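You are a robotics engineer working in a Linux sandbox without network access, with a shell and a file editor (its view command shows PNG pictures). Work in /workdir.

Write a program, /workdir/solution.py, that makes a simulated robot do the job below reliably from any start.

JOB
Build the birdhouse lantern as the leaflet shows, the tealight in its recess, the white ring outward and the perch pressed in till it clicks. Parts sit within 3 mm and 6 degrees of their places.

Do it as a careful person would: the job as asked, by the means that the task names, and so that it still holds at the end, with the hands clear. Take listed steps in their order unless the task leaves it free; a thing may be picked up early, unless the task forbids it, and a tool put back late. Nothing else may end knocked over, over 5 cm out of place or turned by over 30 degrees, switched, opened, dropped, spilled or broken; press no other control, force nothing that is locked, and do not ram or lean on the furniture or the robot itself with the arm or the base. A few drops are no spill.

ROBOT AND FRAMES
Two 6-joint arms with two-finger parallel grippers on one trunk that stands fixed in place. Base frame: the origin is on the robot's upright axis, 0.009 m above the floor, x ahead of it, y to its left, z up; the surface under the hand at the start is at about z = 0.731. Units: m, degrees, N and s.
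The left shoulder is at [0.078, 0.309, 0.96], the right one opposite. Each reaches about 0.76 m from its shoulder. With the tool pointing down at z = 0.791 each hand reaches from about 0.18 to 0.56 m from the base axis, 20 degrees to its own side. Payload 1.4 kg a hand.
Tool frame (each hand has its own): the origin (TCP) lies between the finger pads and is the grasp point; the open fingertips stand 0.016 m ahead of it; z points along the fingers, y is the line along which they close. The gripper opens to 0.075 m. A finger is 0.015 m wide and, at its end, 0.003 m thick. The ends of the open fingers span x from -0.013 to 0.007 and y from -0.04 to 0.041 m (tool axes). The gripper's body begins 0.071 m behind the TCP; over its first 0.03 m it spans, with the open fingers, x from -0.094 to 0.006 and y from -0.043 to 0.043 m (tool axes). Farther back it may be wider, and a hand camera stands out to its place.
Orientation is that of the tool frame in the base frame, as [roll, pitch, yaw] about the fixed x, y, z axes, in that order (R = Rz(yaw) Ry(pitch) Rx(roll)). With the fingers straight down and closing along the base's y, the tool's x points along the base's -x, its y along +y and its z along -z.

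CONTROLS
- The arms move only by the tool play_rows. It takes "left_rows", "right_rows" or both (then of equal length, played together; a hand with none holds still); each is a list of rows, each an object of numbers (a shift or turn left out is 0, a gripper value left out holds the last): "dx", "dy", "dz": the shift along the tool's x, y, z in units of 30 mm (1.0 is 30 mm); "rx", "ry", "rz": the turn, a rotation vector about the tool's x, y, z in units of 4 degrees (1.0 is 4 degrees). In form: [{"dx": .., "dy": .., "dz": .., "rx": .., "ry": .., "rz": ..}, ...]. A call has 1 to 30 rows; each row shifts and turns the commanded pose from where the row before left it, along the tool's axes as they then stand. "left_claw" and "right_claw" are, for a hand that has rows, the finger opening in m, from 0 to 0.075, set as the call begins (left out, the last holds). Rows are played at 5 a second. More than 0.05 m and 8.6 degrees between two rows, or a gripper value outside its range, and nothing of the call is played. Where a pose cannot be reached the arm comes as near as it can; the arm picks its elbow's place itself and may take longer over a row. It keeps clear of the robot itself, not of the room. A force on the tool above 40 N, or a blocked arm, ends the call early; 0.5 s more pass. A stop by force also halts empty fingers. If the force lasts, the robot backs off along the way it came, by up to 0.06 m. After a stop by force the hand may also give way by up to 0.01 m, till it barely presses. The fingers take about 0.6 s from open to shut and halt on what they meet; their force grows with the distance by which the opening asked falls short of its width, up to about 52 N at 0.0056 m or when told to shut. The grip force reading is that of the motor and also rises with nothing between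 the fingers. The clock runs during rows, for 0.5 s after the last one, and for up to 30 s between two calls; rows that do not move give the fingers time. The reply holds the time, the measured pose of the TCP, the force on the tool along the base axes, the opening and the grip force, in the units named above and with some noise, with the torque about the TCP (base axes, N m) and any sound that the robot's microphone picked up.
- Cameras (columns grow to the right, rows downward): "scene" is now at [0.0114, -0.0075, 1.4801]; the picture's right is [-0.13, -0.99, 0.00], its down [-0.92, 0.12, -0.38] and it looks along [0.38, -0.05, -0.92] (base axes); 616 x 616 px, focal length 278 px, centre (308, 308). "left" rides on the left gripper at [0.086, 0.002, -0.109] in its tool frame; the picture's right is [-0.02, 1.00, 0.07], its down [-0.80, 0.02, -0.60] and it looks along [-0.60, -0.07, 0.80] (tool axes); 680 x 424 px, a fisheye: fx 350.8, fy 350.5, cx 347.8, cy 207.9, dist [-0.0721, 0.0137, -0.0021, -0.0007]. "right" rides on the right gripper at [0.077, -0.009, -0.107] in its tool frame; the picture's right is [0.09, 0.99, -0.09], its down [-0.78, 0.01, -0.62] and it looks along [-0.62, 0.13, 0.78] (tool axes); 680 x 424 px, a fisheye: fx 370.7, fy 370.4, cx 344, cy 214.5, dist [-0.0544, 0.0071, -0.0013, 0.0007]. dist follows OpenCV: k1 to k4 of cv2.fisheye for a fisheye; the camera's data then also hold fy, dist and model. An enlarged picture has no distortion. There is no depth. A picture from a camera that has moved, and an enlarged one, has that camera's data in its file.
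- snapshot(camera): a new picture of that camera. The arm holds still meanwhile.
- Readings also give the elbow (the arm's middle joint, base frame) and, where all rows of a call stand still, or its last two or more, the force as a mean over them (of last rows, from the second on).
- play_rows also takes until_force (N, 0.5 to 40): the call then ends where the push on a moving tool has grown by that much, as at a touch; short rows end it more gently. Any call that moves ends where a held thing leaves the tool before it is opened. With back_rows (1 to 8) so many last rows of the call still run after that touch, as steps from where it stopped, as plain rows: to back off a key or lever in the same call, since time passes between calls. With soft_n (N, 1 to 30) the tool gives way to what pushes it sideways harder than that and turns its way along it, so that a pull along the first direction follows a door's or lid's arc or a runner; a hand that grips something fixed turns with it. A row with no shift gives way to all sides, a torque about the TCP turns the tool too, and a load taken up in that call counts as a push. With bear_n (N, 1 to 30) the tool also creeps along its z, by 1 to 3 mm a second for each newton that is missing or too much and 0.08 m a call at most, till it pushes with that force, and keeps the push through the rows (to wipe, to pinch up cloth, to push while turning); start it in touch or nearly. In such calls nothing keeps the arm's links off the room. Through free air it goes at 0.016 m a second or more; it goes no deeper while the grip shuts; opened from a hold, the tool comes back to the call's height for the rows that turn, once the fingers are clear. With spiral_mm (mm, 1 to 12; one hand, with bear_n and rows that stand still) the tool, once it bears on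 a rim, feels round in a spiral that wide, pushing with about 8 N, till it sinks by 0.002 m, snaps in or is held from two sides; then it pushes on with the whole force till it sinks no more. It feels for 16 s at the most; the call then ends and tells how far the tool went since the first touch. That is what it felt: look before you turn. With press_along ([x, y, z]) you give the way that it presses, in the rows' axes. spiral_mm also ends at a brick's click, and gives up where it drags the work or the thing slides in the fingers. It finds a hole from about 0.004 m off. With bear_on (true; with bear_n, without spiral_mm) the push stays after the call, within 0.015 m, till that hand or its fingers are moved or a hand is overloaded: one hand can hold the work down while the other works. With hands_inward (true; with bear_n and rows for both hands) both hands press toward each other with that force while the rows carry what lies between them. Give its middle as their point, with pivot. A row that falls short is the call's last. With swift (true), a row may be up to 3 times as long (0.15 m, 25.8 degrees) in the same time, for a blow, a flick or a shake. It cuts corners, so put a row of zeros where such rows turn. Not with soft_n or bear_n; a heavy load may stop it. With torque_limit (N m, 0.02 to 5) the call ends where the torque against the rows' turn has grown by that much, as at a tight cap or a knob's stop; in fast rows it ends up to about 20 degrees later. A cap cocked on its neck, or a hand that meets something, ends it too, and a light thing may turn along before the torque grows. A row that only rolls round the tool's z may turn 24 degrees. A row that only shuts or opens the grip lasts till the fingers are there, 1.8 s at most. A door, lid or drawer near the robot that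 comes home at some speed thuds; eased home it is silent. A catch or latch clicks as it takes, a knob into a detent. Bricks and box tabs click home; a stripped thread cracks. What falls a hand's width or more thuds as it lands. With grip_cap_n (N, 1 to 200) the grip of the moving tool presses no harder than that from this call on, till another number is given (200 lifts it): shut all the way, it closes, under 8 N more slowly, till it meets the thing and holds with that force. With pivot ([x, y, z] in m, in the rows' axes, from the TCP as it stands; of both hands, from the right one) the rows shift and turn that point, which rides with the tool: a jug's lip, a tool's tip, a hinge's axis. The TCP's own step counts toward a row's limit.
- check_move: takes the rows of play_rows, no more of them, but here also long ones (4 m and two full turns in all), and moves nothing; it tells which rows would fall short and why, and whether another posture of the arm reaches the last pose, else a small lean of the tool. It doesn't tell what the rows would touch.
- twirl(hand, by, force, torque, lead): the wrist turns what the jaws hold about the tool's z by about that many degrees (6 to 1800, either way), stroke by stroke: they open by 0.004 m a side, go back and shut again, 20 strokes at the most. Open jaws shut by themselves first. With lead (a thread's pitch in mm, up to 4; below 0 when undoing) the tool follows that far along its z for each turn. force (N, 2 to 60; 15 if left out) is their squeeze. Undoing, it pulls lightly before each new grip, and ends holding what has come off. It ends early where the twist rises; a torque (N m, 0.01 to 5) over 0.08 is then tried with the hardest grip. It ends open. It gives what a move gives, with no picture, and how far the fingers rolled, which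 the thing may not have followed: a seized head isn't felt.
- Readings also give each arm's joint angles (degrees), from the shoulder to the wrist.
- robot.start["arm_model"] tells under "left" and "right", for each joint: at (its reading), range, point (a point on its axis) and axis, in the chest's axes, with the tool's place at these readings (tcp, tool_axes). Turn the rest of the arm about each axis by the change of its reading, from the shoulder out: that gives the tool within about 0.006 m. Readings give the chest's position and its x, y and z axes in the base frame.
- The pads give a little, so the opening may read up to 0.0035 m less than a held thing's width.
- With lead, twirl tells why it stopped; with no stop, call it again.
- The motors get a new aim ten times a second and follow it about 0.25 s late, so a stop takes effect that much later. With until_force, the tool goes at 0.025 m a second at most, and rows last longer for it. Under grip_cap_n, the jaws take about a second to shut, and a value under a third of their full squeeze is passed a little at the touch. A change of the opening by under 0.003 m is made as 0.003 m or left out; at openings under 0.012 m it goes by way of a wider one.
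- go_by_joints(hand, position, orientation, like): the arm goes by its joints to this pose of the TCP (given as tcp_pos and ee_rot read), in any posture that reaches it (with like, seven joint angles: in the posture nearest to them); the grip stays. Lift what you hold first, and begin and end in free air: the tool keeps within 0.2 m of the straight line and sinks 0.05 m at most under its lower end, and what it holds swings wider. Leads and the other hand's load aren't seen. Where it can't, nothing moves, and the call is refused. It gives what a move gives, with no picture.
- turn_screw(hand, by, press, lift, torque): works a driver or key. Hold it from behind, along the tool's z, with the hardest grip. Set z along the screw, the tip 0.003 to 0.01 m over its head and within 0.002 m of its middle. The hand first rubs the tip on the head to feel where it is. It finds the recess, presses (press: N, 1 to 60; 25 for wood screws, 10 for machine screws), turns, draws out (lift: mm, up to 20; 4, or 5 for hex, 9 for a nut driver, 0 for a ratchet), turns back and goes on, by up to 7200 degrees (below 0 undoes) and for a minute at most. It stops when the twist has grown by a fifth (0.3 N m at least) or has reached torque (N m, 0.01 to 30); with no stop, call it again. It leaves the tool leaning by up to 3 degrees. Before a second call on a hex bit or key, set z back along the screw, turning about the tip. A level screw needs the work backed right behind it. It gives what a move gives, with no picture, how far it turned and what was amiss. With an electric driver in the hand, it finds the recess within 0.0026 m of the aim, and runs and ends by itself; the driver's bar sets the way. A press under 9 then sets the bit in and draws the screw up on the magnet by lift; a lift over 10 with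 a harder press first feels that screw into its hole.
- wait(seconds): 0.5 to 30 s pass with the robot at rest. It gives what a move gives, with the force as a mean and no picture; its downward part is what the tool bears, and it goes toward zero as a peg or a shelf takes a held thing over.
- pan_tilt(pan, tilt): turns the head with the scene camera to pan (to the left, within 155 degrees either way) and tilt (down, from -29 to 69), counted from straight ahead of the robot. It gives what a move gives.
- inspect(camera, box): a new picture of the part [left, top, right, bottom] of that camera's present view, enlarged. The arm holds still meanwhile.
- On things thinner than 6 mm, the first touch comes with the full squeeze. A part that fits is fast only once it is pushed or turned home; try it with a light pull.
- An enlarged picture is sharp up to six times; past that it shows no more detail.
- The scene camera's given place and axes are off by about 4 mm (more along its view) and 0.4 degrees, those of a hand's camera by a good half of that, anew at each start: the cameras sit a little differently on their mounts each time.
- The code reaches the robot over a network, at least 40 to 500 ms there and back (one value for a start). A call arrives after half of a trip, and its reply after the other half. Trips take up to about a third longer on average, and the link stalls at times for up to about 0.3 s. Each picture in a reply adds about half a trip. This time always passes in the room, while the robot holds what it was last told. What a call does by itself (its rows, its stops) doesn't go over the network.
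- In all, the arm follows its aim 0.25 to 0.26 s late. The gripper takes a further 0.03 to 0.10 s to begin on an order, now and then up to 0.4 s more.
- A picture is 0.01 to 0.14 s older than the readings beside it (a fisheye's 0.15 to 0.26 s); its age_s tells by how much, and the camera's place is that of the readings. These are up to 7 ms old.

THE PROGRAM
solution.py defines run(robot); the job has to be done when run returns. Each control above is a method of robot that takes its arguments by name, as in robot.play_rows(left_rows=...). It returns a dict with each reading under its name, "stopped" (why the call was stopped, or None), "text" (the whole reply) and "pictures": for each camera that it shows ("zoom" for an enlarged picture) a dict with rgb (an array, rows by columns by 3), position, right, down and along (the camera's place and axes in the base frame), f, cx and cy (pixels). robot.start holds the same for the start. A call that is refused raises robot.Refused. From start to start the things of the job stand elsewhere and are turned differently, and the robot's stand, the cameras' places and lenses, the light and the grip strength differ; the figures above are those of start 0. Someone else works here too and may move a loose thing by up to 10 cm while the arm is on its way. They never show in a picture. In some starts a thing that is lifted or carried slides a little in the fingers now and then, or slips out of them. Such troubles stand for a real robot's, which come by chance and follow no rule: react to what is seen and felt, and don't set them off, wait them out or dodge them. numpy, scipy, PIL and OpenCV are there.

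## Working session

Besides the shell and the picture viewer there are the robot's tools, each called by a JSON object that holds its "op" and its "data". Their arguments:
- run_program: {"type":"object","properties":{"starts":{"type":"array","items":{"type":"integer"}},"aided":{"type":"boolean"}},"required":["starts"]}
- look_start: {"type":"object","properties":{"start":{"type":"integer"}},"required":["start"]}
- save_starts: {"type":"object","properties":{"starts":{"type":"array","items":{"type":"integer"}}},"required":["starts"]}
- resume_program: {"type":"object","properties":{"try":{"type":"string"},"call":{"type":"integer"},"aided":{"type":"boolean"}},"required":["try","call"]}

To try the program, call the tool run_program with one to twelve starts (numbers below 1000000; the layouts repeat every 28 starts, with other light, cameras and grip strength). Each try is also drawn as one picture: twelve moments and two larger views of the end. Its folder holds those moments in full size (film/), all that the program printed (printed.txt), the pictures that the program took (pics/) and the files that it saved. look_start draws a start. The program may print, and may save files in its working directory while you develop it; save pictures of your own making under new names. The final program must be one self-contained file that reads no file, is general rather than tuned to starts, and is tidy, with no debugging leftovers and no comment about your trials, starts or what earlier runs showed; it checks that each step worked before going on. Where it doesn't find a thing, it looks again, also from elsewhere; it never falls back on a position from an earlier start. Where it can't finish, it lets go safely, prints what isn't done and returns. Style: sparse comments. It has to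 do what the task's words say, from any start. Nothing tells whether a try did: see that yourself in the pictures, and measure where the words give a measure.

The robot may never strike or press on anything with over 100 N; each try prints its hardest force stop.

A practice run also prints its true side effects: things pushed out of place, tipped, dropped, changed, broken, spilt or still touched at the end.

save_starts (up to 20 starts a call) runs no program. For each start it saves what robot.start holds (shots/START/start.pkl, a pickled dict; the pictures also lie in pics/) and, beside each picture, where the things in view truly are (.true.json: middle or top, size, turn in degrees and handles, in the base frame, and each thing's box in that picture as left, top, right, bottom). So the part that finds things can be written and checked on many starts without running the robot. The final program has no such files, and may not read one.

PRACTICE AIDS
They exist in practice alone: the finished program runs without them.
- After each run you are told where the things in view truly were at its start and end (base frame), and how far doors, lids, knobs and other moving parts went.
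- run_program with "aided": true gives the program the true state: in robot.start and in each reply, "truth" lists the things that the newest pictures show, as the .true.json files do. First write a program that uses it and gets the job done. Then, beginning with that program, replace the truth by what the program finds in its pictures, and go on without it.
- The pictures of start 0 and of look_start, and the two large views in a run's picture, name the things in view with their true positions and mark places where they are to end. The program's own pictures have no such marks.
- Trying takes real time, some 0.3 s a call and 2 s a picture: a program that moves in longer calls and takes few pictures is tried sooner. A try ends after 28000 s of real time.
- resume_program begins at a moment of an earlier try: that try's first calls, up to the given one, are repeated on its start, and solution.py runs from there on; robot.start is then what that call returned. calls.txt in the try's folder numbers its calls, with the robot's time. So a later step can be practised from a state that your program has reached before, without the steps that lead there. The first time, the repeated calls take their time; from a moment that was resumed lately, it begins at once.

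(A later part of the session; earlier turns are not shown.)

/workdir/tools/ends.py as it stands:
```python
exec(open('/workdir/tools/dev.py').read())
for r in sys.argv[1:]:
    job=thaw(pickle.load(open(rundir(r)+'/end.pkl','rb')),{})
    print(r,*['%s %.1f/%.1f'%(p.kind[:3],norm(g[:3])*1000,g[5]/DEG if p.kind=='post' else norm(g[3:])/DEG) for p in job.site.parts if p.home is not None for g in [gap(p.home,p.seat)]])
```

```bash
cd /workdir && cat src/i_job.py
```

```text
# ---------------------------------------------------------------- the job

ORDER = ("tealight", "post", "low wall", "entrance wall", "gable wall", "perch", "roof", "bird")
TIPS = {"post": [(0, 0, -11)], "low wall": [(-34, 0, 0), (34, 0, 0)], "gable wall": [(-42, 0, 0), (42, 0, 0)],
        "entrance wall": [(-42, 0, 0), (42, 0, 0)], "roof": [(0, -42, 53), (0, 42, 53)], "perch": [(7, 0, 0)]}
PECKS = np.array([(0, 0)] * 4 + [(0, 1), (0, -1), (1, 0), (-1, 0), (0, 0), (0, 0), (0, 2), (0, -2)]) * 0.0006
MOST_SETBACKS, MOST_REPEATS, MOST_DRAGS, MOST_PUSH = 30, 6, 10, 31


def squeeze_for(part):
    return 6 if part.kind == "tealight" else 200


def tips_of(part):
    """The points of a part that go into its place first."""
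    return np.array(TIPS.get(part.kind, [(0, 0, 0)])) * part.scale / 1000


def alike(A, B, within):
    """Whether two poses agree that closely, with a degree counting as a millimetre."""
    return norm(gap(A, B).reshape(2, 3) * [[1], [0.001 / DEG]]).max() < within


def draggable(part):
    return not (part.parent or part.askew or part.kind in ("post", "bird") and lean_of(part.T) < 45 * DEG)


def sits_in(part):
    miss = gap(part.home, part.seat)
    return norm(miss[:3]) < 0.0026 and norm(miss[3:] * (1, 1, part.kind != "tealight")) < 6 * DEG


class Job:
    def __init__(self, robot):
        self.site = Site(robot)
        self.planner, self.mishaps = Planner(self.site), (Trouble, robot.Refused, ValueError)
        self.floor, self.front, self.hold, self.drags = None, 0, None, collections.Counter()

    # ---- where things belong

    def seats(self, kind):
        """The places for parts of that kind, each as the group of its equally good seats."""
        front, (wall,), (roof,) = self.front, self.site.all_of("entrance wall"), self.site.all_of("roof")
        parent = {"perch": wall, "bird": roof}.get(kind, self.floor)
        spots = {
            "tealight": [[(0, 0, 10.5, yaw) for yaw in range(0, 360, 45)]],
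            "post": [[(x, y, 16, 180 + 90 * k)] for k, (x, y) in enumerate(SOCKETS)],
            "low wall": [[(x, 0, 16, yaw) for yaw in (90, -90)] for x in (50, -50)],
            "entrance wall": [[(0, 42 * front, 16, 90 + 90 * front)]],
            "gable wall": [[(0, -42 * front, 16, yaw) for yaw in (0, 180)]],
            "perch": [[(0, -2, 40, 90)]],
            "roof": [[(0, 0, 87.3, yaw) for yaw in (0, 180)]],
            "bird": [[(0, 0, 63.8, 0 if wall.T[:3, 0] @ roof.T[:3, 0] > 0 else 180)]],
        }[kind]
        rolls = pose(R=turn(np.arange(0, 360, 60 if kind == "perch" else 360)[:, None] * DEG * X))
        return [[Part(kind, spot(*place, parent.scale) @ roll, parent.scale, parent) for place in group for roll in rolls]
                for group in spots]

    def house(self):
        return self.site.riders(self.floor)

    def loose(self, kind):
        return [part for part in self.site.all_of(kind) if self.floor not in part.chain]

    def free_seats(self, kind):
        return [group for group in self.seats(kind)
                if all(norm(part.origin - group[0].origin) > 0.01 for part in self.house() if part.kind == kind)]

    def next_plan(self, kind):
        loose, free = self.loose(kind), self.free_seats(kind)
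        table = self.planner.plans([p for p in loose if p.held] or [p for p in loose if not p.lost] or loose, free)
        matchings = [[row[k] for row, k in zip(table, order)] for order in itertools.permutations(range(len(free)), len(table))]
        return min(min(matchings, key=lambda plans: sum(min(p.cost, 15) for p in plans)), key=lambda p: p.cost)

    def rehearse(self, front, limit=np.inf):
        """The cost of the last steps with the entrance on that side of the floor, as far as it is under the limit."""
        self.front, total = front, 0
        before = [(part, part.parent, part.seat) for part in self.site.parts]
        for kind in ORDER[3:]:
            if total < limit:
                plan = self.next_plan(kind)
                total += min(plan.cost, STUCK_COST, plan.placing + (8 if draggable(plan.part) else np.inf))
            (part,), seat = self.site.all_of(kind), self.seats(kind)[0][0]
            part.parent, part.seat = seat.parent, seat.seat
        for part, parent, seat in before:
            part.parent, part.seat = parent, seat
        self.front = 0
        return total

    # ---- moving and taking

    def travel(self, arm, T):
        if norm(gap(arm.T, T)) > 0.002:
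            if arm.play(self.planner.route(arm, T))["stopped"]:
                raise Trouble(f"the {arm.hand} arm met something on its way")
            arm.aim = nudged(arm.aim, 0.3 * gap(arm.aim, arm.read))

    def make_way(self, arm, focus, stations):
        """Sends the other hand to where it can watch the focus while this one goes through the stations."""
        self.travel(arm.other, self.planner.lookout(arm.other, focus, np.array([arm.T, *stations])))

    def park(self):
        for arm in sorted(self.site.arms, key=lambda arm: -arm.origin[2]):
            swing, lift = (35, -5) if arm.load else (82, -20)
            self.travel(arm, tool_at(arm.hand, np.array([swing * SIDE[arm.hand], lift, -2 - lift, -20, 0, 0]) * DEG))

    def close_in(self, arm, part):
        """Looks at a part that the arm is about to touch."""
        if part.held:
            seen = self.site.look([part], self.site.arms, False, [part])
        else:
            seen = self.site.look(self.site.riders(part.chain[-1]), [arm], True, [part])
        if seen.get(part, 0) < SEEN:
            self.miss(part, f"the {part.kind} is not where it was")

    def miss(self, part, reason):
        if not part.held:
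            part.lose()
        raise Trouble(reason)

    def clasp(self, arm, part, grasps, k, skew):
        """Brings the open fingers round the part and shuts them."""
        def goal(short=0.0):
            T = self.planner.floored(grasps.skewed(part, k, *skew)[0])
            return T @ pose(-Z * short) if held else backed(T, short)

        held, yaw, opening, self.hold = part.held, skew[0], grasps.skewed(part, k, *skew)[1], grasps.T[k]
        if opening < arm.opening:
            arm.grip(opening)
        self.travel(arm, goal(STANDOFF))
        arm.grip(opening)
        planned = goal()
        self.close_in(arm, part)
        in_reach = alike(arm.T, goal(STANDOFF), 0.025) and min(joint_room(arm.hand, goal(d)) for d in (0, 0.025)) > DEG
        if not in_reach or skew[1] and not alike(planned, goal(), 0.006):
            raise Surprise(f"the {part.kind} has shifted")
        arm.move(goal(0.025))
        self.site.look([part], self.site.arms if held else [arm], False)
        arm.steer(goal())
        if abs(yaw) > 6 * DEG:
            arm.grip(0, 7)
        arm.grip(0, squeeze_for(part))
        if not max(grasps.widths[k] - 0.0045, 0.001) < arm.opening < grasps.widths[k] + 0.004 + 0.03 * abs(yaw):
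            self.miss(part, f"the fingers missed the {part.kind}")
        if part.kind in WALLS and not held:
            part.chain[-1].put(skewed(part.chain[-1].T, apply(part.T, grasps.contacts[k]), yaw))

    def take(self, arm, part, grasps, k, skew=(0, 0)):
        self.clasp(arm, part, grasps, k, skew)
        part.lodge(arm, inverse(self.planner.floored(part.T @ self.hold)) @ part.T)

    def fetch(self, plan):
        """Picks the part up and passes it on as planned. Gives the arm that then holds it."""
        arm, part, grasps = plan.arm, plan.part, plan.grasps
        self.hold = grasps.T[plan.holds[0]]
        if part.parent is not arm:
            places = [part] if plan.meetings else [part, plan.seat]
            self.make_way(arm, entry_of(plan.seat), [place.T @ self.hold for place in places])
            self.take(arm, part, grasps, plan.holds[0], plan.skew)
            arm.move(shifted(arm.T, Z * LIFT), 0.007)
            for seat, *_ in self.seats(part.kind):
                self.draw_back(arm, seat)
            self.check_hold(arm)
        for k, meeting in zip(plan.holds[1:], plan.meetings):
            self.make_way(arm, meeting[:3, 3], [meeting])
            self.travel(arm, meeting)
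            self.take(arm.other, part, grasps, k)
            arm.grip(arm.opening + SPARE)
            arm.move(arm.T @ pose(-Z * STANDOFF))
            arm = arm.other
            self.check_hold(arm)
        return arm

    def check_hold(self, arm, setting=()):
        """Finds how the part sits in the hand: by its own camera, or by all of them in a setting of other parts."""
        part = arm.load
        seen = self.site.look([*setting, part], self.site.arms if setting else [arm], bool(setting), [part])
        if seen.get(part, 1) < SEEN or not alike(inverse(part.seat), self.hold, 0.01):
            raise Surprise(f"the {part.kind} does not sit in the hand as planned")

    # ---- rearranging

    def shove(self, plan):
        """Slides a thing over the bench, gripping it or a part that stands in it."""
        arm, part, root = plan.arm, plan.part, plan.part.chain[-1]
        grip = inverse(root.T) @ part.T @ plan.grasps.T[plan.holds[0]]
        self.make_way(arm, root.middle, slide_way(root.T, plan.seat.T) @ grip)
        self.clasp(arm, part, plan.grasps, plan.holds[0], plan.skew)
        start = arm.T
        for T in slide_way(root.T, plan.seat.T)[1:] @ inverse(root.T) @ start:
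            arm.move(T, 0.003)
        root.put(slide_way(root.T, arm.T @ inverse(start) @ root.T)[-1])
        arm.play([nudged(arm.aim, 0.7 * gap(arm.aim, arm.read))])
        arm.grip(arm.opening + SPARE)
        arm.move(backed(arm.T, STANDOFF))
        self.review()

    def rearrange(self, root, burden, bearable):
        """Shoves a thing to where the coming steps are easier. Tells whether it did."""
        if self.drags[root] >= MOST_DRAGS or any(arm.load for arm in self.site.arms) or burden(np.inf) < bearable:
            return False
        if plan := self.planner.shove(root, burden):
            self.drags[root] += 1
            self.shove(plan)
        return bool(plan)

    def make_room(self, rack, burden):
        """Shoves the house or the roof out of the way that the rack has to go. Tells whether it did."""
        movable = [self.floor, *self.loose("roof")]
        if plan := self.planner.shove(rack, burden, movable):
            points = apply(slide_way(rack.T, plan.seat.T), rack.shape.points * rack.scale)
            thing = min(movable, key=lambda thing: thing.distance(points).min())
            return self.rearrange(thing, lambda _: STUCK_COST * (thing.distance(points).min() < 0.018), 1)
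        return False

    def set_down(self, arm, place):
        part = arm.load
        self.make_way(arm, place.origin, [place.T @ self.hold])
        self.travel(arm, shifted(place.T, Z * HOVER) @ inverse(part.seat))
        self.check_hold(arm, [self.floor])
        self.release(arm, place)
        self.close_in(arm, part)

    def release(self, arm, place):
        arm.steer(shifted(place.T, Z * 0.006) @ inverse(arm.load.seat))
        arm.move(shifted(place.T, -Z * 0.002) @ inverse(arm.load.seat), 0.002)
        arm.load.lodge(None, place.seat)
        arm.grip(arm.opening + SPARE)
        arm.move(backed(arm.T, STANDOFF))

    def lay_aside(self, arm):
        """Lays the arm's load on the bench however it hangs in the fingers."""
        part, place = arm.load, self.planner.free_place(arm)
        above = shifted(place.T, Z * HOVER) @ inverse(part.seat)
        self.make_way(arm, place.origin, [above])
        self.travel(arm, above)
        self.release(arm, place)
        part.lose()

    def drag(self, arm, part, T, shift, force):
        """Slides a part over the bench with the shut fingers, which press down with that force."""
        start = part.middle
        self.make_way(arm, part.middle, [T, swept(arm.hand, T, shift)])
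        arm.grip(0)
        self.travel(arm, shifted(T, Z * HOVER))
        for height in (0.008, 0.002):
            self.close_in(arm, part)
            arm.steer(shifted(T, part.middle - start + Z * height))
        lead = lead_for(arm.hand, arm.read, -force * Z) - np.r_[Z, 0 * Z] * 0.003
        arm.play(nudged(arm.aim, np.linspace(0.2, 1, 5)[:, None] * lead))
        arm.play(swept(arm.hand, arm.aim, np.linspace(0, 1, 30)[:, None] * shift))
        arm.play(nudged(arm.aim, np.linspace(0.2, 1, 5)[:, None] * gap(arm.aim, shifted(arm.read, Z * HOVER))))
        part.lodge(None, shifted(part.seat, shift))
        self.review()

    def bring_nearer(self, plan):
        """Slides the part to where it is easier to take. Tells whether there was such a place."""
        part, planner = plan.part, self.planner
        if not draggable(part) or plan.cost <= plan.placing + DRAG_COST + 1 or self.drags[part] >= MOST_DRAGS:
            return False
        home, grasps, rather_on_top = part.seat, Grasps(part), part.kind == "tealight" or self.drags[part] % 2 == 1

        def after(shift, cost):
            part.seat = shifted(home, shift)
            result, part.seat = cost(), home
            return result + 10 * norm(shift)

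        def picking():
            return min(planner.picks(arm, part, grasps)[0].min() for arm in self.site.arms)

        best, choice = plan.cost - 1, None
        for shift in sorted(planner.shifts(part), key=lambda shift: after(shift, picking))[:8]:
            cost = DRAG_COST + after(shift, lambda: self.next_plan(part.kind).cost)
            if cost > best + 1:
                break
            for share, more in ((1, 0), (0.5, DRAG_COST)):
                if cost + more < best:
                    extra, arm, T, force = planner.drag(part, share * shift, rather_on_top)
                    if cost + more + extra / 2 < best:
                        best, choice = cost + more + extra / 2, (arm, part, T, share * shift, force)
        if choice:
            self.drags[part] += 1
            self.drag(*choice)
        return bool(choice)

    # ---- putting in

    def aim_for(self, seat):
        """Sets a wall's seat between the grooves as the posts truly stand."""
        if seat.kind in WALLS:
            posts = [part for part in self.house() if part.kind == "post"]
            grooves = np.concatenate([post.place([(0.008, 0, 0.08), (0, 0.008, 0.08)]) for post in posts])
            a, b = (grooves[norm(grooves - tip).argmin()] for tip in apply(seat.T, tips_of(seat)))
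            seat.put(upright((a + b) / 2 - Z * depth_of(seat), np.arctan2(*(b - a)[1::-1])))

    def watch(self, arm, seat, touching=False):
        """Looks at the house and the held part. Gives how far the part's tips are from their places.

        The perch is mostly hidden at its hole, so it counts as firm in the hand.
        """
        part, firm = arm.load, seat.kind == "perch"
        seen = self.site.look([*self.house(), part], self.site.arms, not touching, [] if firm else [part], touching)
        self.aim_for(seat)
        misses = apply(part.T, tips_of(part)) - apply(seat.T, tips_of(part))
        self.site.reckon()
        if max(seen.pop(part, 0), firm) < SEEN or max(seen.values(), default=0) < SEEN:
            raise Trouble(f"the {part.kind} or its place is not where it should be")
        if not alike(inverse(part.seat), self.hold, 0.013):
            raise Surprise(f"the {part.kind} has slid in the hand")
        return misses

    def peck(self, arm, seat):
        """Lines the held part up with its place and sets it a little way in, again and again till it goes."""
        part, depth, way = arm.load, depth_of(seat), way_out(seat)
        across = 2 * np.array([np.cross(Z, way), Z]) if part.kind == "perch" else seat.T[:3, :2].T
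        dip, drift = min(0.007, 0.8 * depth), np.zeros(3)
        for offset in PECKS:
            aside, tips = offset @ across - drift, apply(part.seat, tips_of(part))
            arm.steer(tool_for(part, seat, depth + 0.005), tips)
            self.watch(arm, seat)
            arm.steer(shifted(tool_for(part, seat, depth + 0.0015), aside), tips, 0.0003, 6)
            inside = shifted(tool_for(part, seat, depth - dip), aside)
            for _ in range(2):
                if met := arm.move(inside, 0.0012, until_force=7)["stopped"]:
                    arm.ease(*unit(across))
                    arm.move(shifted(arm.T, -way * 0.002), 0.001)
                misses = self.watch(arm, seat, True)
                sunk = depth - (misses @ way).max()
                if sunk > 0.4 * dip:
                    return
                if met or sunk < 0.001:
                    break
                inside = shifted(arm.T, way * (sunk - dip))
            drift = np.clip(0.8 * drift + 0.45 * np.cross(way, np.cross(misses.mean(0), way)), -0.002, 0.002)
            arm.move(shifted(arm.T, way * 0.005), 0.003)
        raise Trouble(f"the {part.kind} does not go in")

    def lower(self, arm, seat, slide):
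        """Takes the part down into its place in stages, easing it sideways where it binds."""
        part, depth = arm.load, depth_of(seat)
        self.make_way(arm, entry_of(seat), [tool_for(part, seat, height) for height in (0, depth + HOVER)])
        self.travel(arm, tool_for(part, seat, depth + HOVER))
        self.watch(arm, seat)
        self.peck(arm, seat)
        for height in np.arange(depth - 0.02, slide + 0.008, -0.022):
            arm.ease(seat.T[:3, 1])
            arm.move(tool_for(part, seat, height), 0.005, until_force=9)
        for _ in range(5):
            arm.move(tool_for(part, seat, slide - 0.0005), 0.003, until_force=9)
            misses = self.watch(arm, seat, True)
            if misses[:, 2].max() < slide + 0.0025:
                return misses
            arm.ease(seat.T[:3, 0], seat.T[:3, 1])
        raise Trouble(f"the {part.kind} sticks")

    def centre_roof(self, arm, seat, misses):
        """Nothing guides the roof along its ridge, so it is slid to the middle: by itself, or by the bird in it."""
        for _ in range(5):
            ridge = self.floor.T[:3, 1]
            off = (misses.mean(0) if seat.kind == "roof" else seat.parent.origin - self.floor.origin) @ ridge
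            if abs(off) < 0.001:
                break
            arm.steer(shifted(arm.T, Z * max(0.001 - misses[:, 2].min(), 0) - 0.9 * off * ridge), within=0.0003)
            misses = self.watch(arm, seat, True)

    def back_up(self, arm, seat):
        """Sets the arm's shut fingers against the gable wall, right behind the perch. Gives their place on it."""
        (wall,), way = self.site.all_of("gable wall"), way_out(seat)
        cost, T = self.planner.backing(arm, seat, [*self.site.things, arm.other])
        if not np.isfinite(cost):
            raise Trouble("the house can't be held from behind")
        back = Body(inverse(wall.T) @ T, wall)
        arm.grip(0)
        self.travel(arm, shifted(back.T, -way * HOVER))
        self.watch(arm.other, seat)
        arm.steer(shifted(back.T, -way * 0.0015))
        return back

    def squeeze(self, arm, seat, back):
        """Lets both hands push harder and harder along the perch's line. Tells whether it clicked."""
        arms, ways = (arm, arm.other), np.outer((-1, 1), way_out(seat))
        for step in range(30):
            if step % 3 == 2:
                self.watch(arm, seat, True)
            errors = np.array([gap(arm.T, tool_for(arm.load, seat, 0)), gap(arm.other.T, back.T)])
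            errors[:, :3] -= ways * (errors[:, :3] * ways).sum() / 2
            reply = arm.play(*([nudged(a.aim, 0.7 * error + lead_for(a.hand, a.read, 1.8 * way))]
                               for a, error, way in zip(arms, errors, ways)))
            if "click" in reply["text"] or "snap" in reply["text"]:
                return True
            if reply["stopped"] or (arm.force - arm.other.force) @ ways[1] > 2 * MOST_PUSH:
                break
        return False

    def press(self, arm, seat):
        """Pushes the perch home while the other hand backs the house."""
        part, depth, way = arm.load, depth_of(seat), way_out(seat)
        shown = shifted(tool_for(part, seat, depth + HOVER), Z * SHOWN)
        self.make_way(arm, (shown @ part.seat)[:3, 3], [shown])
        self.travel(arm, shown)
        self.check_hold(arm, self.house())
        self.travel(arm, tool_for(part, seat, depth + HOVER))
        back = self.back_up(arm.other, seat)
        try:
            self.peck(arm, seat)
            clicked = self.squeeze(arm, seat, back)
        finally:
            arm.play(*(nudged(a.aim, np.linspace(0.1, 1, 10)[:, None] * gap(a.aim, a.read)) for a in (arm, arm.other)))
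            arm.other.move(shifted(arm.other.T, -way * HOVER))
        if not clicked:
            raise Trouble("the perch did not click")

    def draw_back(self, arm, seat):
        """Takes a held part that is at its place out of it again."""
        if arm.load:
            way, step = way_out(seat), gap(arm.load.T, drawn_out(seat, depth_of(seat) + HOVER))[:3]
            if step @ way > 0 and norm(np.cross(step, way)) < 0.02:
                arm.move(shifted(arm.T, way * (step @ way)), 0.006)

    def put_in(self, arm, seat, slide):
        part = arm.load
        try:
            if part.kind == "perch":
                self.press(arm, seat)
            else:
                misses = self.lower(arm, seat, slide)
                if part.kind in ("roof", "bird"):
                    self.centre_roof(arm, seat, misses)
        except Trouble:
            self.draw_back(arm, seat)
            raise
        part.lodge(seat.parent, seat.seat, seat.seat)
        arm.grip(arm.opening + SPARE - 0.003)
        arm.move(backed(arm.T, 0.035))
        for again in (False, True):
            if again:
                part.seat = seat.seat
                self.make_way(arm.other, part.middle, [])
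            seen = self.site.look(self.house(), self.site.arms, again, [part])
            if part.kind == "perch" or seen.get(part, 0) > SEEN and all(map(sits_in, part.chain[:-1])):
                return
        self.miss(part, f"the {part.kind} did not stay in its place")

    # ---- searching

    def surveys(self, first):
        """The given survey, then those that the hands' cameras make from above the bench."""
        yield first
        for arm in [arm for arm in self.site.arms if not arm.load]:
            for swing in (20, -15, -50):
                with contextlib.suppress(Trouble):
                    self.travel(arm, tool_at(arm.hand, np.array([swing * SIDE[arm.hand], 22, -8, -14, 0, 0]) * DEG))
                    yield from self.site.glance(arm)
            self.park()

    def hunt(self, part, scene):
        """Searches for a lost part, first in the scene camera's survey."""
        found, traces = [(FOUND, None)], Traces(self.site, scene, part.kind) if part.haunts else None
        for survey in self.surveys(scene):
            survey.traces = traces
            for batch in survey.sightings(part):
                found = best_first(found + batch)
                if found[0][0] > LIKELY:
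                    return found[0][1]
        return found[0][1]

    def review(self):
        """Backs off and finds out how things stand."""
        for arm in self.site.arms:
            if not arm.load and arm.squeezing and arm.opening > 0.001:
                arm.grip(arm.opening + 0.012)
        self.park()
        scene = self.site.recheck()
        for part in [part for part in self.site.parts if part.lost]:
            if match := self.hunt(part, scene):
                part.lodge(match.parent, match.seat)
                part.askew, part.signs = match.askew, match.signs
                scene.blockers.append(part)

    # ---- the course of the work

    def step(self, kind):
        """Does the next thing that gets a part of this kind nearer to its place."""
        if all(part.lost for part in self.loose(kind)):
            raise Trouble(f"the {kind} is not to be found")
        rack = next((part.parent for part in self.loose(kind) if part.parent and not part.held), None)
        burden = functools.partial(self.planner.burden, rack, kind)
        if rack and self.rearrange(rack, burden, ASTRAY_COST if self.drags[rack] else 7):
            return
        if kind == "entrance wall" and not self.front:
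            if self.rearrange(self.floor, lambda limit: min(self.rehearse(front, limit) for front in (1, -1)), 24):
                return
            self.front = min((1, -1), key=self.rehearse)
        plan = self.next_plan(kind)
        if self.bring_nearer(plan):
            return
        if not np.isfinite(plan.cost):
            if plan.part.held:
                self.lay_aside(plan.part.parent)
            elif rack and self.make_room(rack, burden):
                return
            raise Trouble(f"there is no way to take the {kind} to its place")
        try:
            arm = self.fetch(plan)
            if plan.seat.parent:
                self.put_in(arm, plan.seat, plan.slide)
                self.planner.flops.clear()
            else:
                self.set_down(arm, plan.seat)
        except Trouble as trouble:
            if not isinstance(trouble, Surprise):
                self.planner.flops.append(self.hold)
            raise

    def undone(self):
        return [kind for kind in ORDER if not self.floor or self.loose(kind)]

    def prepare(self):
        self.park()
        self.site.find_kit()
        self.floor = self.site.parts[0]
        for arm in self.site.arms:
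            self.site.calibrate(arm)

    def build(self):
        setbacks, sure = collections.Counter(), not any(part.lost for part in self.site.parts)
        while self.undone() or not sure:
            try:
                if sure:
                    self.step(self.undone()[0])
                    sure = bool(self.undone())
                else:
                    self.review()
                    sure = True
            except self.mishaps as mishap:
                print("Setback:", mishap)
                setbacks[str(mishap)] += 1
                if setbacks[str(mishap)] > MOST_REPEATS or setbacks.total() > MOST_SETBACKS:
                    raise
                sure = isinstance(mishap, Surprise)

    def stand_down(self):
        """Empties the hands and takes them clear of the bench."""
        for arm in self.site.arms:
            with contextlib.suppress(*self.mishaps):
                if arm.load:
                    self.lay_aside(arm)
                elif arm.squeezing:
                    arm.grip(arm.opening + 0.012)
        with contextlib.suppress(*self.mishaps):
            self.park()


def run(robot):
    job = Job(robot)
    try:
        job.prepare()
        job.build()
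    except job.mishaps as mishap:
        print("Giving up:", mishap)
    finally:
        job.stand_down()
    print("Not in place: " + ", ".join(job.undone()) if job.undone() else "The lantern is built.")
```

```bash
cd /workdir && cat src/c_kit.py src/g_site.py; python3 tools/ends.py 059_start60 059_start61 059_start63 059_start69 059_start75 059_start78 059_start81
```

```text
# ---------------------------------------------------------------- the kit, at nominal size (mm)

WALLS = ("low wall", "gable wall", "entrance wall")
SIDEWAYS, LENGTHWAYS = np.array([X, Z, -Y]), np.array([Y, Z, X])
SOCKETS = [(50, 42), (-50, 42), (-50, -42), (50, -42)]
RACK_SOCKETS = [(-80, -33), (-80, 33), (-20, -33), (-20, 33)]
RACK_SLOTS = [(-56, -32), (56, -32), (-56, 32), (56, 32)]
GABLE = [(-44, 0), (44, 0), (44, 93.1), (0, 124), (-44, 93.1)]
POST = [(-10, -10), (10, -10), (10, -2.5), (5.4, -2.5), (5.4, 2.5), (10, 2.5), (10, 10), (2.5, 10), (2.5, 5.4),
        (-2.5, 5.4), (-2.5, 10), (-10, 10)]
SLOPES = [(-75.8, 5.6), (-75.8, 0), (0, 53.1), (75.8, 0), (75.8, 5.6), (0, 58.8)]
BIRD = [(-30.1, 39.6), (-28, 34.3), (-24.5, 27.8), (-19.5, 21.6), (-14, 17.3), (-9, 15.1), (-2.5, 14.2), (4, 14.9), (9, 16.9),
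        (14, 20.6), (17.8, 25.8), (20, 32.3), (20.8, 38.3), (19.5, 42.8), (16, 46.3), (11.3, 48), (7, 46.8), (3.6, 43.3),
        (1, 38.6), (-1.5, 35.1), (-5, 33.3), (-10, 32.9), (-16, 33.9), (-22, 36.3), (-27, 39)]
WING = [(-16.3, 28), (-13, 24), (-7.5, 20.7), (-3.5, 19.7), (1.5, 21.6), (7.2, 25.8), (5, 28.2), (-1.5, 30.2), (-13, 29.3)]
FINGER_FACE = [(6.3, -58), (6.3, 12), (4.3, 14), (-1.7, 14), (-9.1, 11.5), (-27.7, -9), (-52.7, -31), (-94, -58)]
FINGER_BACK = [(3.6, -55), (23.9, -55), (6.3, -11), (2.8, 12), (0.2, 14), (0, 12)]
LEAFLET_FACE = np.array([X, [0, 0.5, 0.866], [0, -0.866, 0.5]])


def heart(height):
    t = np.linspace(2 * np.pi, 0, 28, endpoint=False)
    up = 13 * np.cos(t) - 5 * np.cos(2 * t) - 2 * np.cos(3 * t) - np.cos(4 * t)
    return np.c_[16 * np.sin(t) ** 3, up] * 1.06 + (0, height)


def board(outline, colour=None, half=2.0):
    return Prism(outline, -half, half, colour, SIDEWAYS)


def rod(diameter, sides, low, high, colour=None):
    return Prism(ring(diameter, sides=sides), low, high, colour, LENGTHWAYS)


def finger(side):
    splay = turn(np.array([2.9, 0, -0.25]) * side * DEG)
    return Shape([Prism(FINGER_FACE, *sorted((-0.5 * side, -2.1 * side)), None, SIDEWAYS @ splay.T),
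                  Prism(FINGER_BACK, *sorted((4.3 * side, 6.8 * side)), None, [side * Y, Z, side * X])])


SHAPES = {
    "floor": Shape([Prism(oblong(150, 134, 7), 0, 16, "brown")],
                   [Prism(oblong(13.3, 13.3, centre=c), 3.6, 16) for c in SOCKETS] + [Prism(ring(41), 10.5, 16)]),
    "post rack": Shape([Prism(oblong(210, 110, 6), 0, 16)],
                       [Prism(oblong(13.3, 13.3, centre=c), 3.6, 16) for c in RACK_SOCKETS]
                       + [Prism(ring(7.4, (60, 0), 12), 6, 16)]),
    "wall rack": Shape([Prism(oblong(220, 110, 6), 0, 19)], [Prism(oblong(93, 5.5, centre=c), 5, 19) for c in RACK_SLOTS]),
    "tealight": Shape([Prism(ring(38), 0, 18.6, "white"), Prism(ring(7.4, sides=12), 18.6, 32)]),
    "post": Shape([Prism(POST, 0, 80), Prism(oblong(11.6, 11.6), -11, 0)]),
    "low wall": Shape([board(oblong(72.4, 80, centre=(0, 40)), "teal")], [board(heart(48))]),
    "gable wall": Shape([board(GABLE, "green")], [board(heart(68))]),
    "entrance wall": Shape([board(GABLE, "yellow")], [board(ring(28.4, (0, 72))), board(ring(6.2, (0, 40), 12))]),
    "perch": Shape([rod(5.45, 12, 0, 6.3), rod(3.6, 12, 6.3, 7.3), rod(16.3, 6, -3.5, -0.55, "red"), rod(15.2, 6, -4.1, 0, "red"),
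                    rod(8.2, 12, -24, -4.1), rod(16.15, 6, -39.6, -24.6, "red"), rod(14.9, 6, -40.2, -24, "red")]),
    "roof": Shape([board(SLOPES, "red", 61.8), Prism(oblong(16, 125.8), 53.8, 74.2, "white")],
                  [Prism(ring(7, sides=12), 62, 74.2)]),
    "bird": Shape([board(BIRD, "blue", 6.3), board(WING, None, 6.6), board([(20, 36), (26.3, 38.2), (20, 40.6)], None, 2.5),
                   Prism(ring(6, sides=12), 0, 11), Prism(ring(13, sides=12), 11, 16)]),
    "leaflet": Shape([Prism(oblong(440, 322, centre=(0, 161)), -3, 0, "white", LEAFLET_FACE)],
                     [Prism(oblong(420, 139, centre=(0, up)), -0.5, 0, None, LEAFLET_FACE) for up in (80, 219)]),
    "plate": Shape([Prism(oblong(300, 820), 810, 893), Prism(oblong(80, 80, centre=(-30, 0)), 893, 1400)]),
    "finger": finger(1),
    "thumb": finger(-1),
    "palm": Shape([Prism(oblong(100, 90, centre=(-44, 0)), -88, -57), Prism(ring(60, (-44, 0), 12), -195, -88),
                   Prism(oblong(30, 36, centre=(-80, 0)), -112, -88), Prism(oblong(90, 18, centre=(30, 0)), -128, -112),
                   Prism(oblong(36, 44, centre=(96, 0)), -144, -112)]),
}
SYMMETRY = {"floor": 180, "roof": 180, "gable wall": 180, "low wall": 180, "post rack": 180, "tealight": 15}


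def spot(x, y, z, yaw, scale):
    return upright(np.array([x, y, z]) * scale / 1000, yaw * DEG)


# ---------------------------------------------------------------- keeping track of the bench

SEEN, GONE = 0.42, 0.3


def leeway(part, factor=1.0):
    """How far a part may have strayed since it was last seen, as a covariance."""
    if part.held:
        return part.doubt([3, 0.4, 3, 0.9, 3.6, 0.9] if factor > 1 else [0.05] * 6, part.parent.T)
    if part.parent is None:
        swing = 0.08 / norm(part.shape.high - part.shape.low)
        return spread_of(part, np.array([1.5, 1.5, 2, *[0.6 + swing] * 3] if part.askew else [1, 1, 0, 0, 0, swing]) * factor)
    sigmas = {"post": (0.3, 0.3, 0.05, 0.25, 0.25, 2), "tealight": (0.5, 0.5, 0.1, 0.1, 0.1, 0),
              "bird": (0.3, 0.3, 0.2, 1, 1, 2), "perch": (0.3, 0.2, 0.2, 2, 1, 1), "roof": (0.6, 1, 0.4, 0.3, 0.5, 0.7)}
    return part.doubt(np.array(sigmas.get(part.kind, (0.8, 0.3, 0.1, 0.7, 0.1, 0.4))) * factor)


class Site:
    """The robot and what it knows of the bench."""

    def __init__(self, robot):
        self.robot, self.head = robot, View.of(robot.start["pictures"]["scene"])
        self.errors = Errors(self.head.origin)
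        self.arms = tuple(Arm(hand, robot, self.errors) for hand in HANDS)
        self.arms[0].other, self.arms[1].other = self.arms[::-1]
        self.level, self.scale = 0.74, 1.0
        self.parts, self.plate, self.leaflets, self.clutter = [], Part("plate", np.eye(4)), [], []
        self.first_survey, self.first_places = None, {}

    @property
    def things(self):
        return [*self.parts, *self.leaflets, self.plate]

    @property
    def standing(self):
        return [thing for thing in self.things if not thing.held]

    def all_of(self, kind):
        return [part for part in self.parts if part.kind == kind]

    def riders(self, body):
        return [part for part in self.parts if body in part.chain]

    def on_bench(self, points, margin=0.03):
        """Whether the points lie over the stretch of the bench that the kit was spread on."""
        corners = np.concatenate([part.corners for part in self.first_places.values()])
        return Delaunay((corners[:, None, :2] + ring(margin, sides=4)).reshape(-1, 2)).find_simplex(points[..., :2]) >= 0

    def rescale(self, factor):
        eye = self.head.origin
        for part in (*self.parts, *self.leaflets, *self.first_places.values()):
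            if part.held:
                part.put(shifted(part.T, (part.origin - part.parent.lens.origin) * (factor - 1)))
                part.scale *= factor
            else:
                part.rescale(factor, eye)
        self.level, self.scale = eye[2] + (self.level - eye[2]) * factor, self.scale * factor

    def enlarge(self, arm, box):
        """An enlarged picture from the arm's camera, or with no arm from the scene camera."""
        picture = self.robot.inspect(camera=arm.hand if arm else "scene", box=[int(v) for v in box])["pictures"]["zoom"]
        return arm.mounted(picture) if arm else View.of(picture)

    def picture(self, arm, points, focus=()):
        """An enlarged picture of the points, as far as they are near those of the focus."""
        lens = arm.lens if arm else self.head
        uv = np.clip(lens.project(points), 0, lens.size)
        if len(focus):
            inner = lens.project(focus)
            uv = np.clip(uv, inner.min(0) - 90, inner.max(0) + 90)
        half = np.clip(np.ptp(uv, axis=0).max() / 2 + (36 if arm else 7), lens.size[0] / 12, lens.size[1] / 2)
        middle = np.clip((uv.min(0) + uv.max(0)) / 2, half, lens.size - half)
        return self.enlarge(arm, np.r_[middle - half, middle + half])

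    def calibrate(self, arm):
        """Finds how the hand's camera truly sits, from its view of the fingers."""
        tracks = []
        for opening in (0.02, WIDE_OPEN):
            arm.grip(opening)
            view = self.picture(arm, apply(arm.T, grid([0], (-0.05, 0.05), (-0.01, 0.02))))
            view = View(np.uint8(np.sqrt(view.rgb * 255.0)), view.seat, view.f, view.centre, None, view.parent)
            tracks += [Track(view, part, [part]) for part in hand_parts(arm.opening, arm)[:2]]
        fit(tracks, {arm.mount: arm.mount.doubt([2, 2, 3, 0.25, 0.25, 0.25], arm.lens.T)}, (2, 2, 1.5, 1, 0.6, 0.3, 0.2))

    def tracks(self, view, parts):
        blockers = [*self.things, *self.arms]
        return [t for part in parts if len((t := Track(view, part, blockers)).edges)]

    def look(self, parts, arms, scene=True, unsure=(), touching=False):
        """Fits the parts and the arms' poses to new pictures. Gives each part's likeness, if it is in sight.

        The parts in unsure are searched for some millimetres around; the others show where the cameras are.
        The poses of arms that are touching something hold only till they are next reckoned.
        """
        views = []
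        for arm in [None] * scene + list(arms):
            tracks = self.tracks(arm.lens if arm else self.head, parts)
            if sum(t.extent for t in tracks) > (0.02 if arm else 0.07):
                points = [t.part.place(t.edges[:, 0]) for t in tracks]
                focus = [p for t, own in zip(tracks, points) if t.part in unsure for p in own]
                views.append(self.picture(arm, np.concatenate(points), focus))
        return self.study(views, parts, unsure, touching)

    def reckon(self):
        for arm in self.arms:
            arm.reckon()

    def study(self, views, parts, unsure, touching=False):
        for part in parts:
            if part.home is not None:
                part.seat = nudged(part.home, gap(part.home, part.seat) / 2)
        before = self.errors.expect(self.arms)
        play = block_diag(*(arm.backlash() * (touching and arm.squeezing) for arm in self.arms))
        doubts = {self.arms: before + play} | {part: leeway(part, 3 if part in unsure else 1) for part in parts}
        focus = pose(np.mean([part.middle for part in parts], 0))
        doubts |= {view: view.doubt([0.2, 0.2, 2, 0.3, 0.3, 0], focus) for view in views if not view.parent}
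        homes = {body: body.seat for body in (*self.arms, *parts, *views)}
        views = [view for view in views if self.register(view, parts, unsure, doubts, homes)]
        for part in unsure:
            self.seek(part, views, doubts[part])
            homes[part] = part.seat
        tracks = [t for view in views for t in self.tracks(view, parts)]
        after = fit(tracks, doubts, (1.2, 0.7, 0.4, 0.3), homes)[:12, :12]
        likenesses = {part: max(likeness([t]) for t in own) for part in parts
                      if (own := [t for t in tracks if t.part is part and t.extent > 0.02])}
        if not touching:
            self.errors.learn(self.arms, before, after)
            self.rescale(self.errors.take_scale())
            self.reckon()
        for part in parts:
            if part.kind in FACINGS and part.home is None and FACINGS[part.kind](part, views, [*self.things, *self.arms]):
                raise Surprise(f"the {part.kind} faces another way")
        return likenesses

    def register(self, view, parts, unsure, doubts, homes):
        """Lines a picture up with the parts that stand still in it. Tells whether it can be used."""
        arm = view.chain[-1] if view.parent else None
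        outside = [p for p in parts if arm not in p.chain and (arm or not p.held)]
        anchors = [p for p in outside if p not in unsure] or [p for p in outside if not p.askew]
        if not anchors:
            return True
        body = arm or anchors[0].chain[-1]
        doubt = body.doubt([2, 2, 0, 0, 0, 1], pose(anchors[0].middle))
        if arm:
            k = 6 * self.arms.index(arm)
            doubt = doubt + doubts[self.arms][k:k + 6, k:k + 6]
        for factor in (1, 4):
            search(view, anchors, body, doubt * factor, [*self.things, *self.arms])
            tracks = self.tracks(view, anchors)
            fit(tracks, {body: doubt * factor}, (2, 1.2, 0.7), homes)
            if likeness(tracks) > SEEN:
                return True
            body.seat = homes[body]
        return False

    def seek(self, part, views, doubt):
        """Searches each picture for the part and keeps the pose that suits them all best."""
        starts, trials = [(1, 0, part.seat), (12, 0.1, part.seat)], []
        if part.held:
            starts += [(12, 0.18, pose(Z * 0.008, turn(Y * swivel * DEG)) @ shifted(part.seat, -Z * 0.008))
                       for swivel in (40, -40, 80, -80)]
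        for (factor, handicap, home), view in [(starts[0], None), *itertools.product(starts, views)]:
            if factor > 1 and best_first(trials)[0][0] > 0.66:
                break
            part.seat = home
            if view:
                search(view, [part], part, doubt * factor, [*self.things, *self.arms], 100 if factor == 1 else 70)
            tracks = [t for v in views for t in self.tracks(v, [part])]
            fit(tracks, {part: doubt * factor}, (1.5, 0.9, 0.5), {part: home})
            trials.append((likeness(tracks) - handicap, part.seat))
            if all(track.support > 0.87 for track in tracks):
                break
        part.seat = best_first(trials)[0][1]

    def survey(self):
        """New pictures of the whole bench."""
        wide = self.head = View.of(self.robot.snapshot(camera="scene")["pictures"]["scene"])
        corners = wide.centre + grid((-0.6, -0.21, 0.18), (-0.4, -0.01)) * wide.f
        tiles = [self.enlarge(None, np.r_[corner, corner + 0.42 * wide.f]) for corner in corners]
        return Survey([wide, *tiles], self.level, [*self.leaflets, self.plate, *self.arms])

    def find_kit(self):
        """Finds the parts, with the head turned to either side if need be."""
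        pan, tilt = self.robot.start["head pan, tilt"]
        for aside in (14, -14, None):
            survey = self.first_survey = self.survey()
            try:
                self.parts, self.leaflets = survey.kit()
                break
            except Trouble:
                if aside is None:
                    raise
                self.robot.pan_tilt(pan=pan + aside, tilt=tilt)
        self.clutter, self.scale = [Clutter(survey)], self.parts[0].scale
        self.first_places = {part: part.at(part.T) for part in self.parts if not part.parent and not part.lost}

    def recheck(self):
        """Surveys the bench anew. What has gone from its place counts as lost."""
        survey, seated = self.survey(), []
        for root in [part for part in self.parts if not part.parent and not part.lost]:
            riders = [part for part in self.riders(root) if part is not root]
            if survey.follow(root, riders):
                seated += [part for part in riders if part.kind not in ("tealight", "perch")]
            elif root.kind in RESTS and survey.openness(root) > 0.5:
                root.lose()
                continue
            survey.blockers += [root, *riders]
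        for part in seated:
            probe = copy.copy(part)
            if survey.openness(probe) > 0.7 and survey.match(probe, [3, 1, 1, 3, 1, 3]) < GONE:
                survey.blockers.remove(part)
                part.lose()
        return survey

    def glance(self, arm):
        """Surveys of what the arm's camera sees to either side."""
        blockers, (width, height) = [*(thing for thing in self.things if not thing.lost), *self.arms], arm.lens.size
        views = [self.enlarge(arm, (left, 0, left + 0.9 * height, 0.9 * height)) for left in (0, width - 0.9 * height)]
        return [Survey([view], self.level, blockers) for view in views]
059_start60 gab 0.1/0.0 ent 0.8/1.0 low 0.4/0.0 low 0.3/0.1 pos 0.3/1.2 pos 0.2/2.7 pos 0.5/-1.5 pos 0.1/-1.7 roo 0.7/0.4 bir 0.9/0.8 per 0.5/0.5 tea 0.0/0.0
059_start61 gab 0.5/0.7 ent 0.6/0.5 low 0.0/0.0 low 0.7/0.1 pos 0.2/-2.4 pos 0.1/1.0 pos 0.3/-0.7 pos 0.4/1.3 roo 0.9/0.4 bir 0.6/0.9 per 0.2/0.6 tea 0.1/0.0
059_start63 gab 0.4/0.3 ent 0.5/0.3 low 0.2/1.0 low 0.0/0.0 pos 0.1/-0.2 pos 0.2/0.1 pos 0.1/1.9 pos 0.4/-0.4 roo 1.6/0.4 bir 0.3/0.7 per 0.1/0.8 tea 0.0/0.0
059_start69 gab 0.2/0.3 ent 0.2/0.3 low 0.0/0.1 low 0.3/0.1 pos 0.5/2.2 pos 0.0/0.0 pos 0.2/-0.2 pos 0.0/-0.0 roo 0.4/0.1 bir 0.2/1.2 per 0.2/0.3 tea 0.0/0.0
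059_start75 gab 0.8/1.1 ent 0.5/0.3 low 0.4/0.3 low 0.3/0.4 pos 0.0/0.0 pos 0.8/3.9 pos 1.0/-4.7 pos 0.1/-0.4 roo 1.2/0.2 bir 0.9/1.4 per 0.1/0.2 tea 0.0/0.0
059_start78 gab 0.5/0.5 ent 0.4/0.5 low 0.1/0.3 low 0.3/0.1 pos 0.3/-3.0 pos 0.5/2.1 pos 0.2/0.9 pos 0.1/0.3 roo 1.0/0.2 bir 1.6/2.0 per 0.3/0.8 tea 0.1/0.0
059_start81 gab 0.3/0.9 ent 0.0/0.1 low 0.3/1.1 low 0.5/0.0 pos 0.3/0.1 pos 0.3/3.4 pos 0.1/1.3 pos 0.1/-2.5 roo 0.8/0.6 bir 1.2/1.2 per 0.0/0.0 tea 0.0/0.0
```

```bash
cd /workdir && ls runs/059_start75 | grep -v '^look' ; ls runs/059_start75/film; cat runs/059_start75/printed.txt | head; cat exp/hook.py
```

```text
calls.txt
end.pkl
film
film.png
job017.pkl
job067.pkl
job105.pkl
job143.pkl
job178.pkl
job231.pkl
job277.pkl
job354.pkl
job397.pkl
job401.pkl
job464.pkl
job476.pkl
job485.pkl
job498.pkl
job538.pkl
job575.pkl
job668.pkl
log.txt
pics
printed.txt
solution.py
trace.pkl
00_0s.png
01_56s.png
02_81s.png
03_119s.png
04_166s.png
05_232s.png
06_288s.png
07_415s.png
08_573s.png
09_740s.png
10_822s.png
11_908s.png

# ================================================================ dev hooks
import pickle, time, traceback, copyreg
np.set_printoptions(precision=4, suppress=True, linewidth=200)
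def mm(g): return '[%.1f %.1f %.1f | %.1f %.1f %.1f]'%(*(g[:3]*1000),*(g[3:6]/DEG))
def freeze(o,memo):
    if isinstance(o,(Body,Errors,Site,Job,Planner,Clutter,Survey)):
        if id(o) in memo: return memo[id(o)][0]
        d={'__c':type(o).__name__}; memo[id(o)]=(d,o)
        for k,v in o.__dict__.items():
            if k in('robot','colours','shape','mishaps','traces','map') or k=='tiles' or k=='first_survey' and not memo.get('full'): continue
            d[k]=cv2.imencode('.jpg',v,[1,96,cv2.IMWRITE_JPEG_SAMPLING_FACTOR,cv2.IMWRITE_JPEG_SAMPLING_FACTOR_444] if o.dist is None and (o.f[0]>340 or o.size[0]!=616) else [1,10])[1] if k=='rgb' else freeze(v,memo)
        return d
    if isinstance(o,(list,tuple)): return type(o)(freeze(v,memo) for v in o)
    if isinstance(o,dict): return {'__d':freeze(list(o.items()),memo)}
    return o
def thaw(d,memo,robot=None):
    if isinstance(d,dict) and '__c' in d:
        if id(d) in memo: return memo[id(d)]
        o=memo[id(d)]=object.__new__(globals()[d['__c']])
        for k,v in d.items():
            if k!='__c': setattr(o,k,thaw(v,memo,robot))
        if isinstance(o,View): View.__init__(o,cv2.imdecode(o.rgb,1),o.seat,o.f,o.centre,o.dist,o.parent)
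        if isinstance(o,Part): o.__dict__={**Part(o.kind,o.seat).__dict__,**o.__dict__}
        if isinstance(o,(Arm,Site)): o.robot=robot
        if isinstance(o,Site): o.__dict__.setdefault('clutter',[])
        if isinstance(o,Job): o.mishaps=(Trouble,); o.drags=collections.Counter(o.drags if isinstance(o.drags,dict) else {})
        return o
    if isinstance(d,(list,tuple)): return type(d)(thaw(v,memo,robot) for v in d)
    if isinstance(d,dict): return dict(thaw(d['__d'],memo,robot))
    return d
LOG={'n':0,'calls':0,'t0':time.time(),'job':None}
def wrap_method(cls,name,before=None,after=None):
    old=getattr(cls,name)
    def new(self,*a,**k):
        c=before(self,*a,**k) if before else None
        r=old(self,*a,**k)
        if after: after(self,r,c,*a,**k)
        return r
    setattr(cls,name,new)
def short(p): return p.kind[:3]+('R' if 'rack' in p.kind else '')+('*' if isinstance(p.parent,Arm) else '')
def hooks():
    import builtins; f=open('log.txt','w'); globals()['print']=lambda *a,**k: builtins.print(*a,**{**k,'file':f,'flush':True})
    def sb(s,*a,**k):
        LOG['n']+=1; pickle.dump(freeze((LOG['job'],a),{}),open('look%03d.pkl'%LOG['n'],'wb')); return [x.T for x in s.arms],{p:p.seat for p in s.parts}
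    def sa(s,r,c,views,parts,unsure,*a):
        print(' L%d c%d'%(LOG['n'],LOG['calls']),''.join(v.chain[-1].hand[0] if v.parent else 's' for v in views),' '.join('%s%.0f'%(short(p),q*100) for p,q in r.items()),
              *[x.hand[0]+mm(gap(T,x.T)) for x,T in zip(s.arms,c[0]) if norm(gap(T,x.T)[:3])>.0015],*[short(p)+mm(gap(c[1][p],p.seat)) for p in parts if p in c[1] and (p in unsure or norm(gap(c[1][p],p.seat)[:3])>.0012)])
    wrap_method(Site,'study',sb,sa)
    wrap_method(Site,'register',None,lambda s,r,c,v,*a:r or print('  view dropped',v.chain[-1].hand if v.parent else 'scene'))
    def pa(s,p,c,*a):
        G=p.grasps.T[p.holds]; pit=lambda T:round(np.degrees(np.arctan2(-T[2,0],-T[2,2])))
        print('PLAN c%d t%.0f cpu%.0f'%(LOG['calls'],time.time()-LOG['t0'],time.process_time()),p.part.kind,'%.1f'%p.cost,p.arm.hand,(p.grasps.contacts[p.holds]*1000).round().tolist(),'pitch',pit(p.part.T@G[0]),pit(p.seat.T@G[-1]),'skew','%d/%d'%tuple(np.round(p.skew/DEG)),'slide',p.slide,(p.seat.seat[:2,3]*1000).round(),'' if p.seat.parent else 'RELAY')
    for name in ('step','review','press'): wrap_method(Job,name,lambda s,*a:pickle.dump(freeze((s,a),{'full':1}),open('job%03d.pkl'%LOG['calls'],'wb')))
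    wrap_method(Job,'fetch',lambda s,p:pa(s,p,0))
    wrap_method(Job,'drag',lambda s,arm,root,T,shift,f:(print('DRAG c%d'%LOG['calls'],root.kind,arm.hand,(shift*1000).round()[:2],'%dN'%f),root.T)[1],lambda s,r,c,arm,root,*a:print('dragged',mm(gap(c,root.T))))
    def ha(s,m,c,part,scene): print('HUNT c%d'%LOG['calls'],part.kind,*LOG.pop('sight',[]),*((m.parent and m.parent.kind,(m.middle*1000).round(),'lean %.0f'%(lean_of(m.T)/DEG),'askew'*m.askew) if m else ['NONE']),'%.0fs'%(time.process_time()-c))
    wrap_method(Job,'hunt',lambda *a:time.process_time(),ha)
    def sightings(s,part,old=Survey.sightings):
        LOG.setdefault('sight',[]).append('/')
        for b in old(s,part): LOG['sight'].append('%.0f'%(100*max([q for q,_ in b],default=0))); yield b
    Survey.sightings=sightings
    wrap_method(Job,'lay_aside',lambda s,a:print('ASIDE c%d'%LOG['calls'],a.load.kind))
    xy=lambda g:'(%.0f %.0f %.0f)'%(*g[:2]*1000,g[5]/DEG)
    wrap_method(Job,'shove',lambda s,p:(print('SHOVE c%d'%LOG['calls'],p.seat.kind,p.part.kind[:3],p.arm.hand[0],'%.1f'%p.cost,xy(gap(s.site.first_places[p.part.chain[-1]].T,p.seat.T))),p.part.chain[-1])[1],lambda s,_,r,p:print('shoved',xy(gap(s.site.first_places[r].T,r.T))))
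    def wa(s,r,c,arm,seat,*a,**k):
        part=arm.load; way=way_out(seat); F=np.column_stack([np.cross(Z, way), Z, way]) if part.kind == "perch" else seat.T[:3, :3]
        miss=r
        print('   miss',*(((miss-way*depth_of(seat))@F)*1000).round(1).tolist(),(gap(seat.T, part.T)[3:]@F/DEG).round(1).tolist(),(arm.force@F).round().astype(int).tolist())
    wrap_method(Job,'watch',None,wa)
    wrap_method(Arm,'grip',None,lambda s,r,c,o,*a:o==0 and print('  grip c%d %.1f mm %.1f N'%(LOG['calls'],s.opening*1000,r[s.hand+'_grasp_force'])))
    wrap_method(Job,'__init__',lambda s,*a:LOG.update(job=s))
class Spy:
    def __init__(self,robot): self.r=robot; self.start=robot.start; self.Refused=robot.Refused
    def __getattr__(self,n):
        def call(**k):
            r=getattr(self.r,n)(**k); LOG['calls']+=1
            if n=='play_rows': LOG.setdefault('trace',{})[LOG['calls']]={**{k:v for k,v in r.items() if k not in('pictures','text')},**{a.hand+'_aim':a.aim for a in LOG['job'].site.arms}}
            odd=[l for l in r['text'].split('\n') if not l.startswith(('time','left_','right_','chest','head','left joints','right joints','stops so far')) and l.strip()] if n=='play_rows' else []
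            if r['stopped'] or odd: print('  !c%d'%LOG['calls'],' '.join(odd).replace('approached as far as the arm can','')[:260])
            return r
        return call
def resumed(robot,path):
    o=thaw(pickle.load(open('/workdir/runs/'+path,'rb')),{},Spy(robot)); job=o[0] if isinstance(o,tuple) else o; LOG['job']=job
    for a in job.site.arms: a.note(robot.start)
    return job
def dump_end(job): pickle.dump(LOG.get('trace'),open('trace.pkl','wb')); pickle.dump(freeze(job,{'full':1}),open('end.pkl','wb')); print('END calls',LOG['calls'],'scale %.3f level %.4f'%(job.site.scale,job.site.level))
def oops():
    import sys; e=sys.exc_info()[1]; print('TROUBLE',e) if isinstance(e,Trouble) else print(traceback.format_exc()[-500:])
def run(robot):
    hooks(); job=Job(Spy(robot)); job.mishaps=(Trouble,); globals().update(MOST_SETBACKS=9,MOST_REPEATS=2)
    try: job.prepare(); job.build()
    except Exception: oops()
    try: job.stand_down()
    except Exception: oops()
    print('UNDONE',job.undone()); dump_end(job)
```

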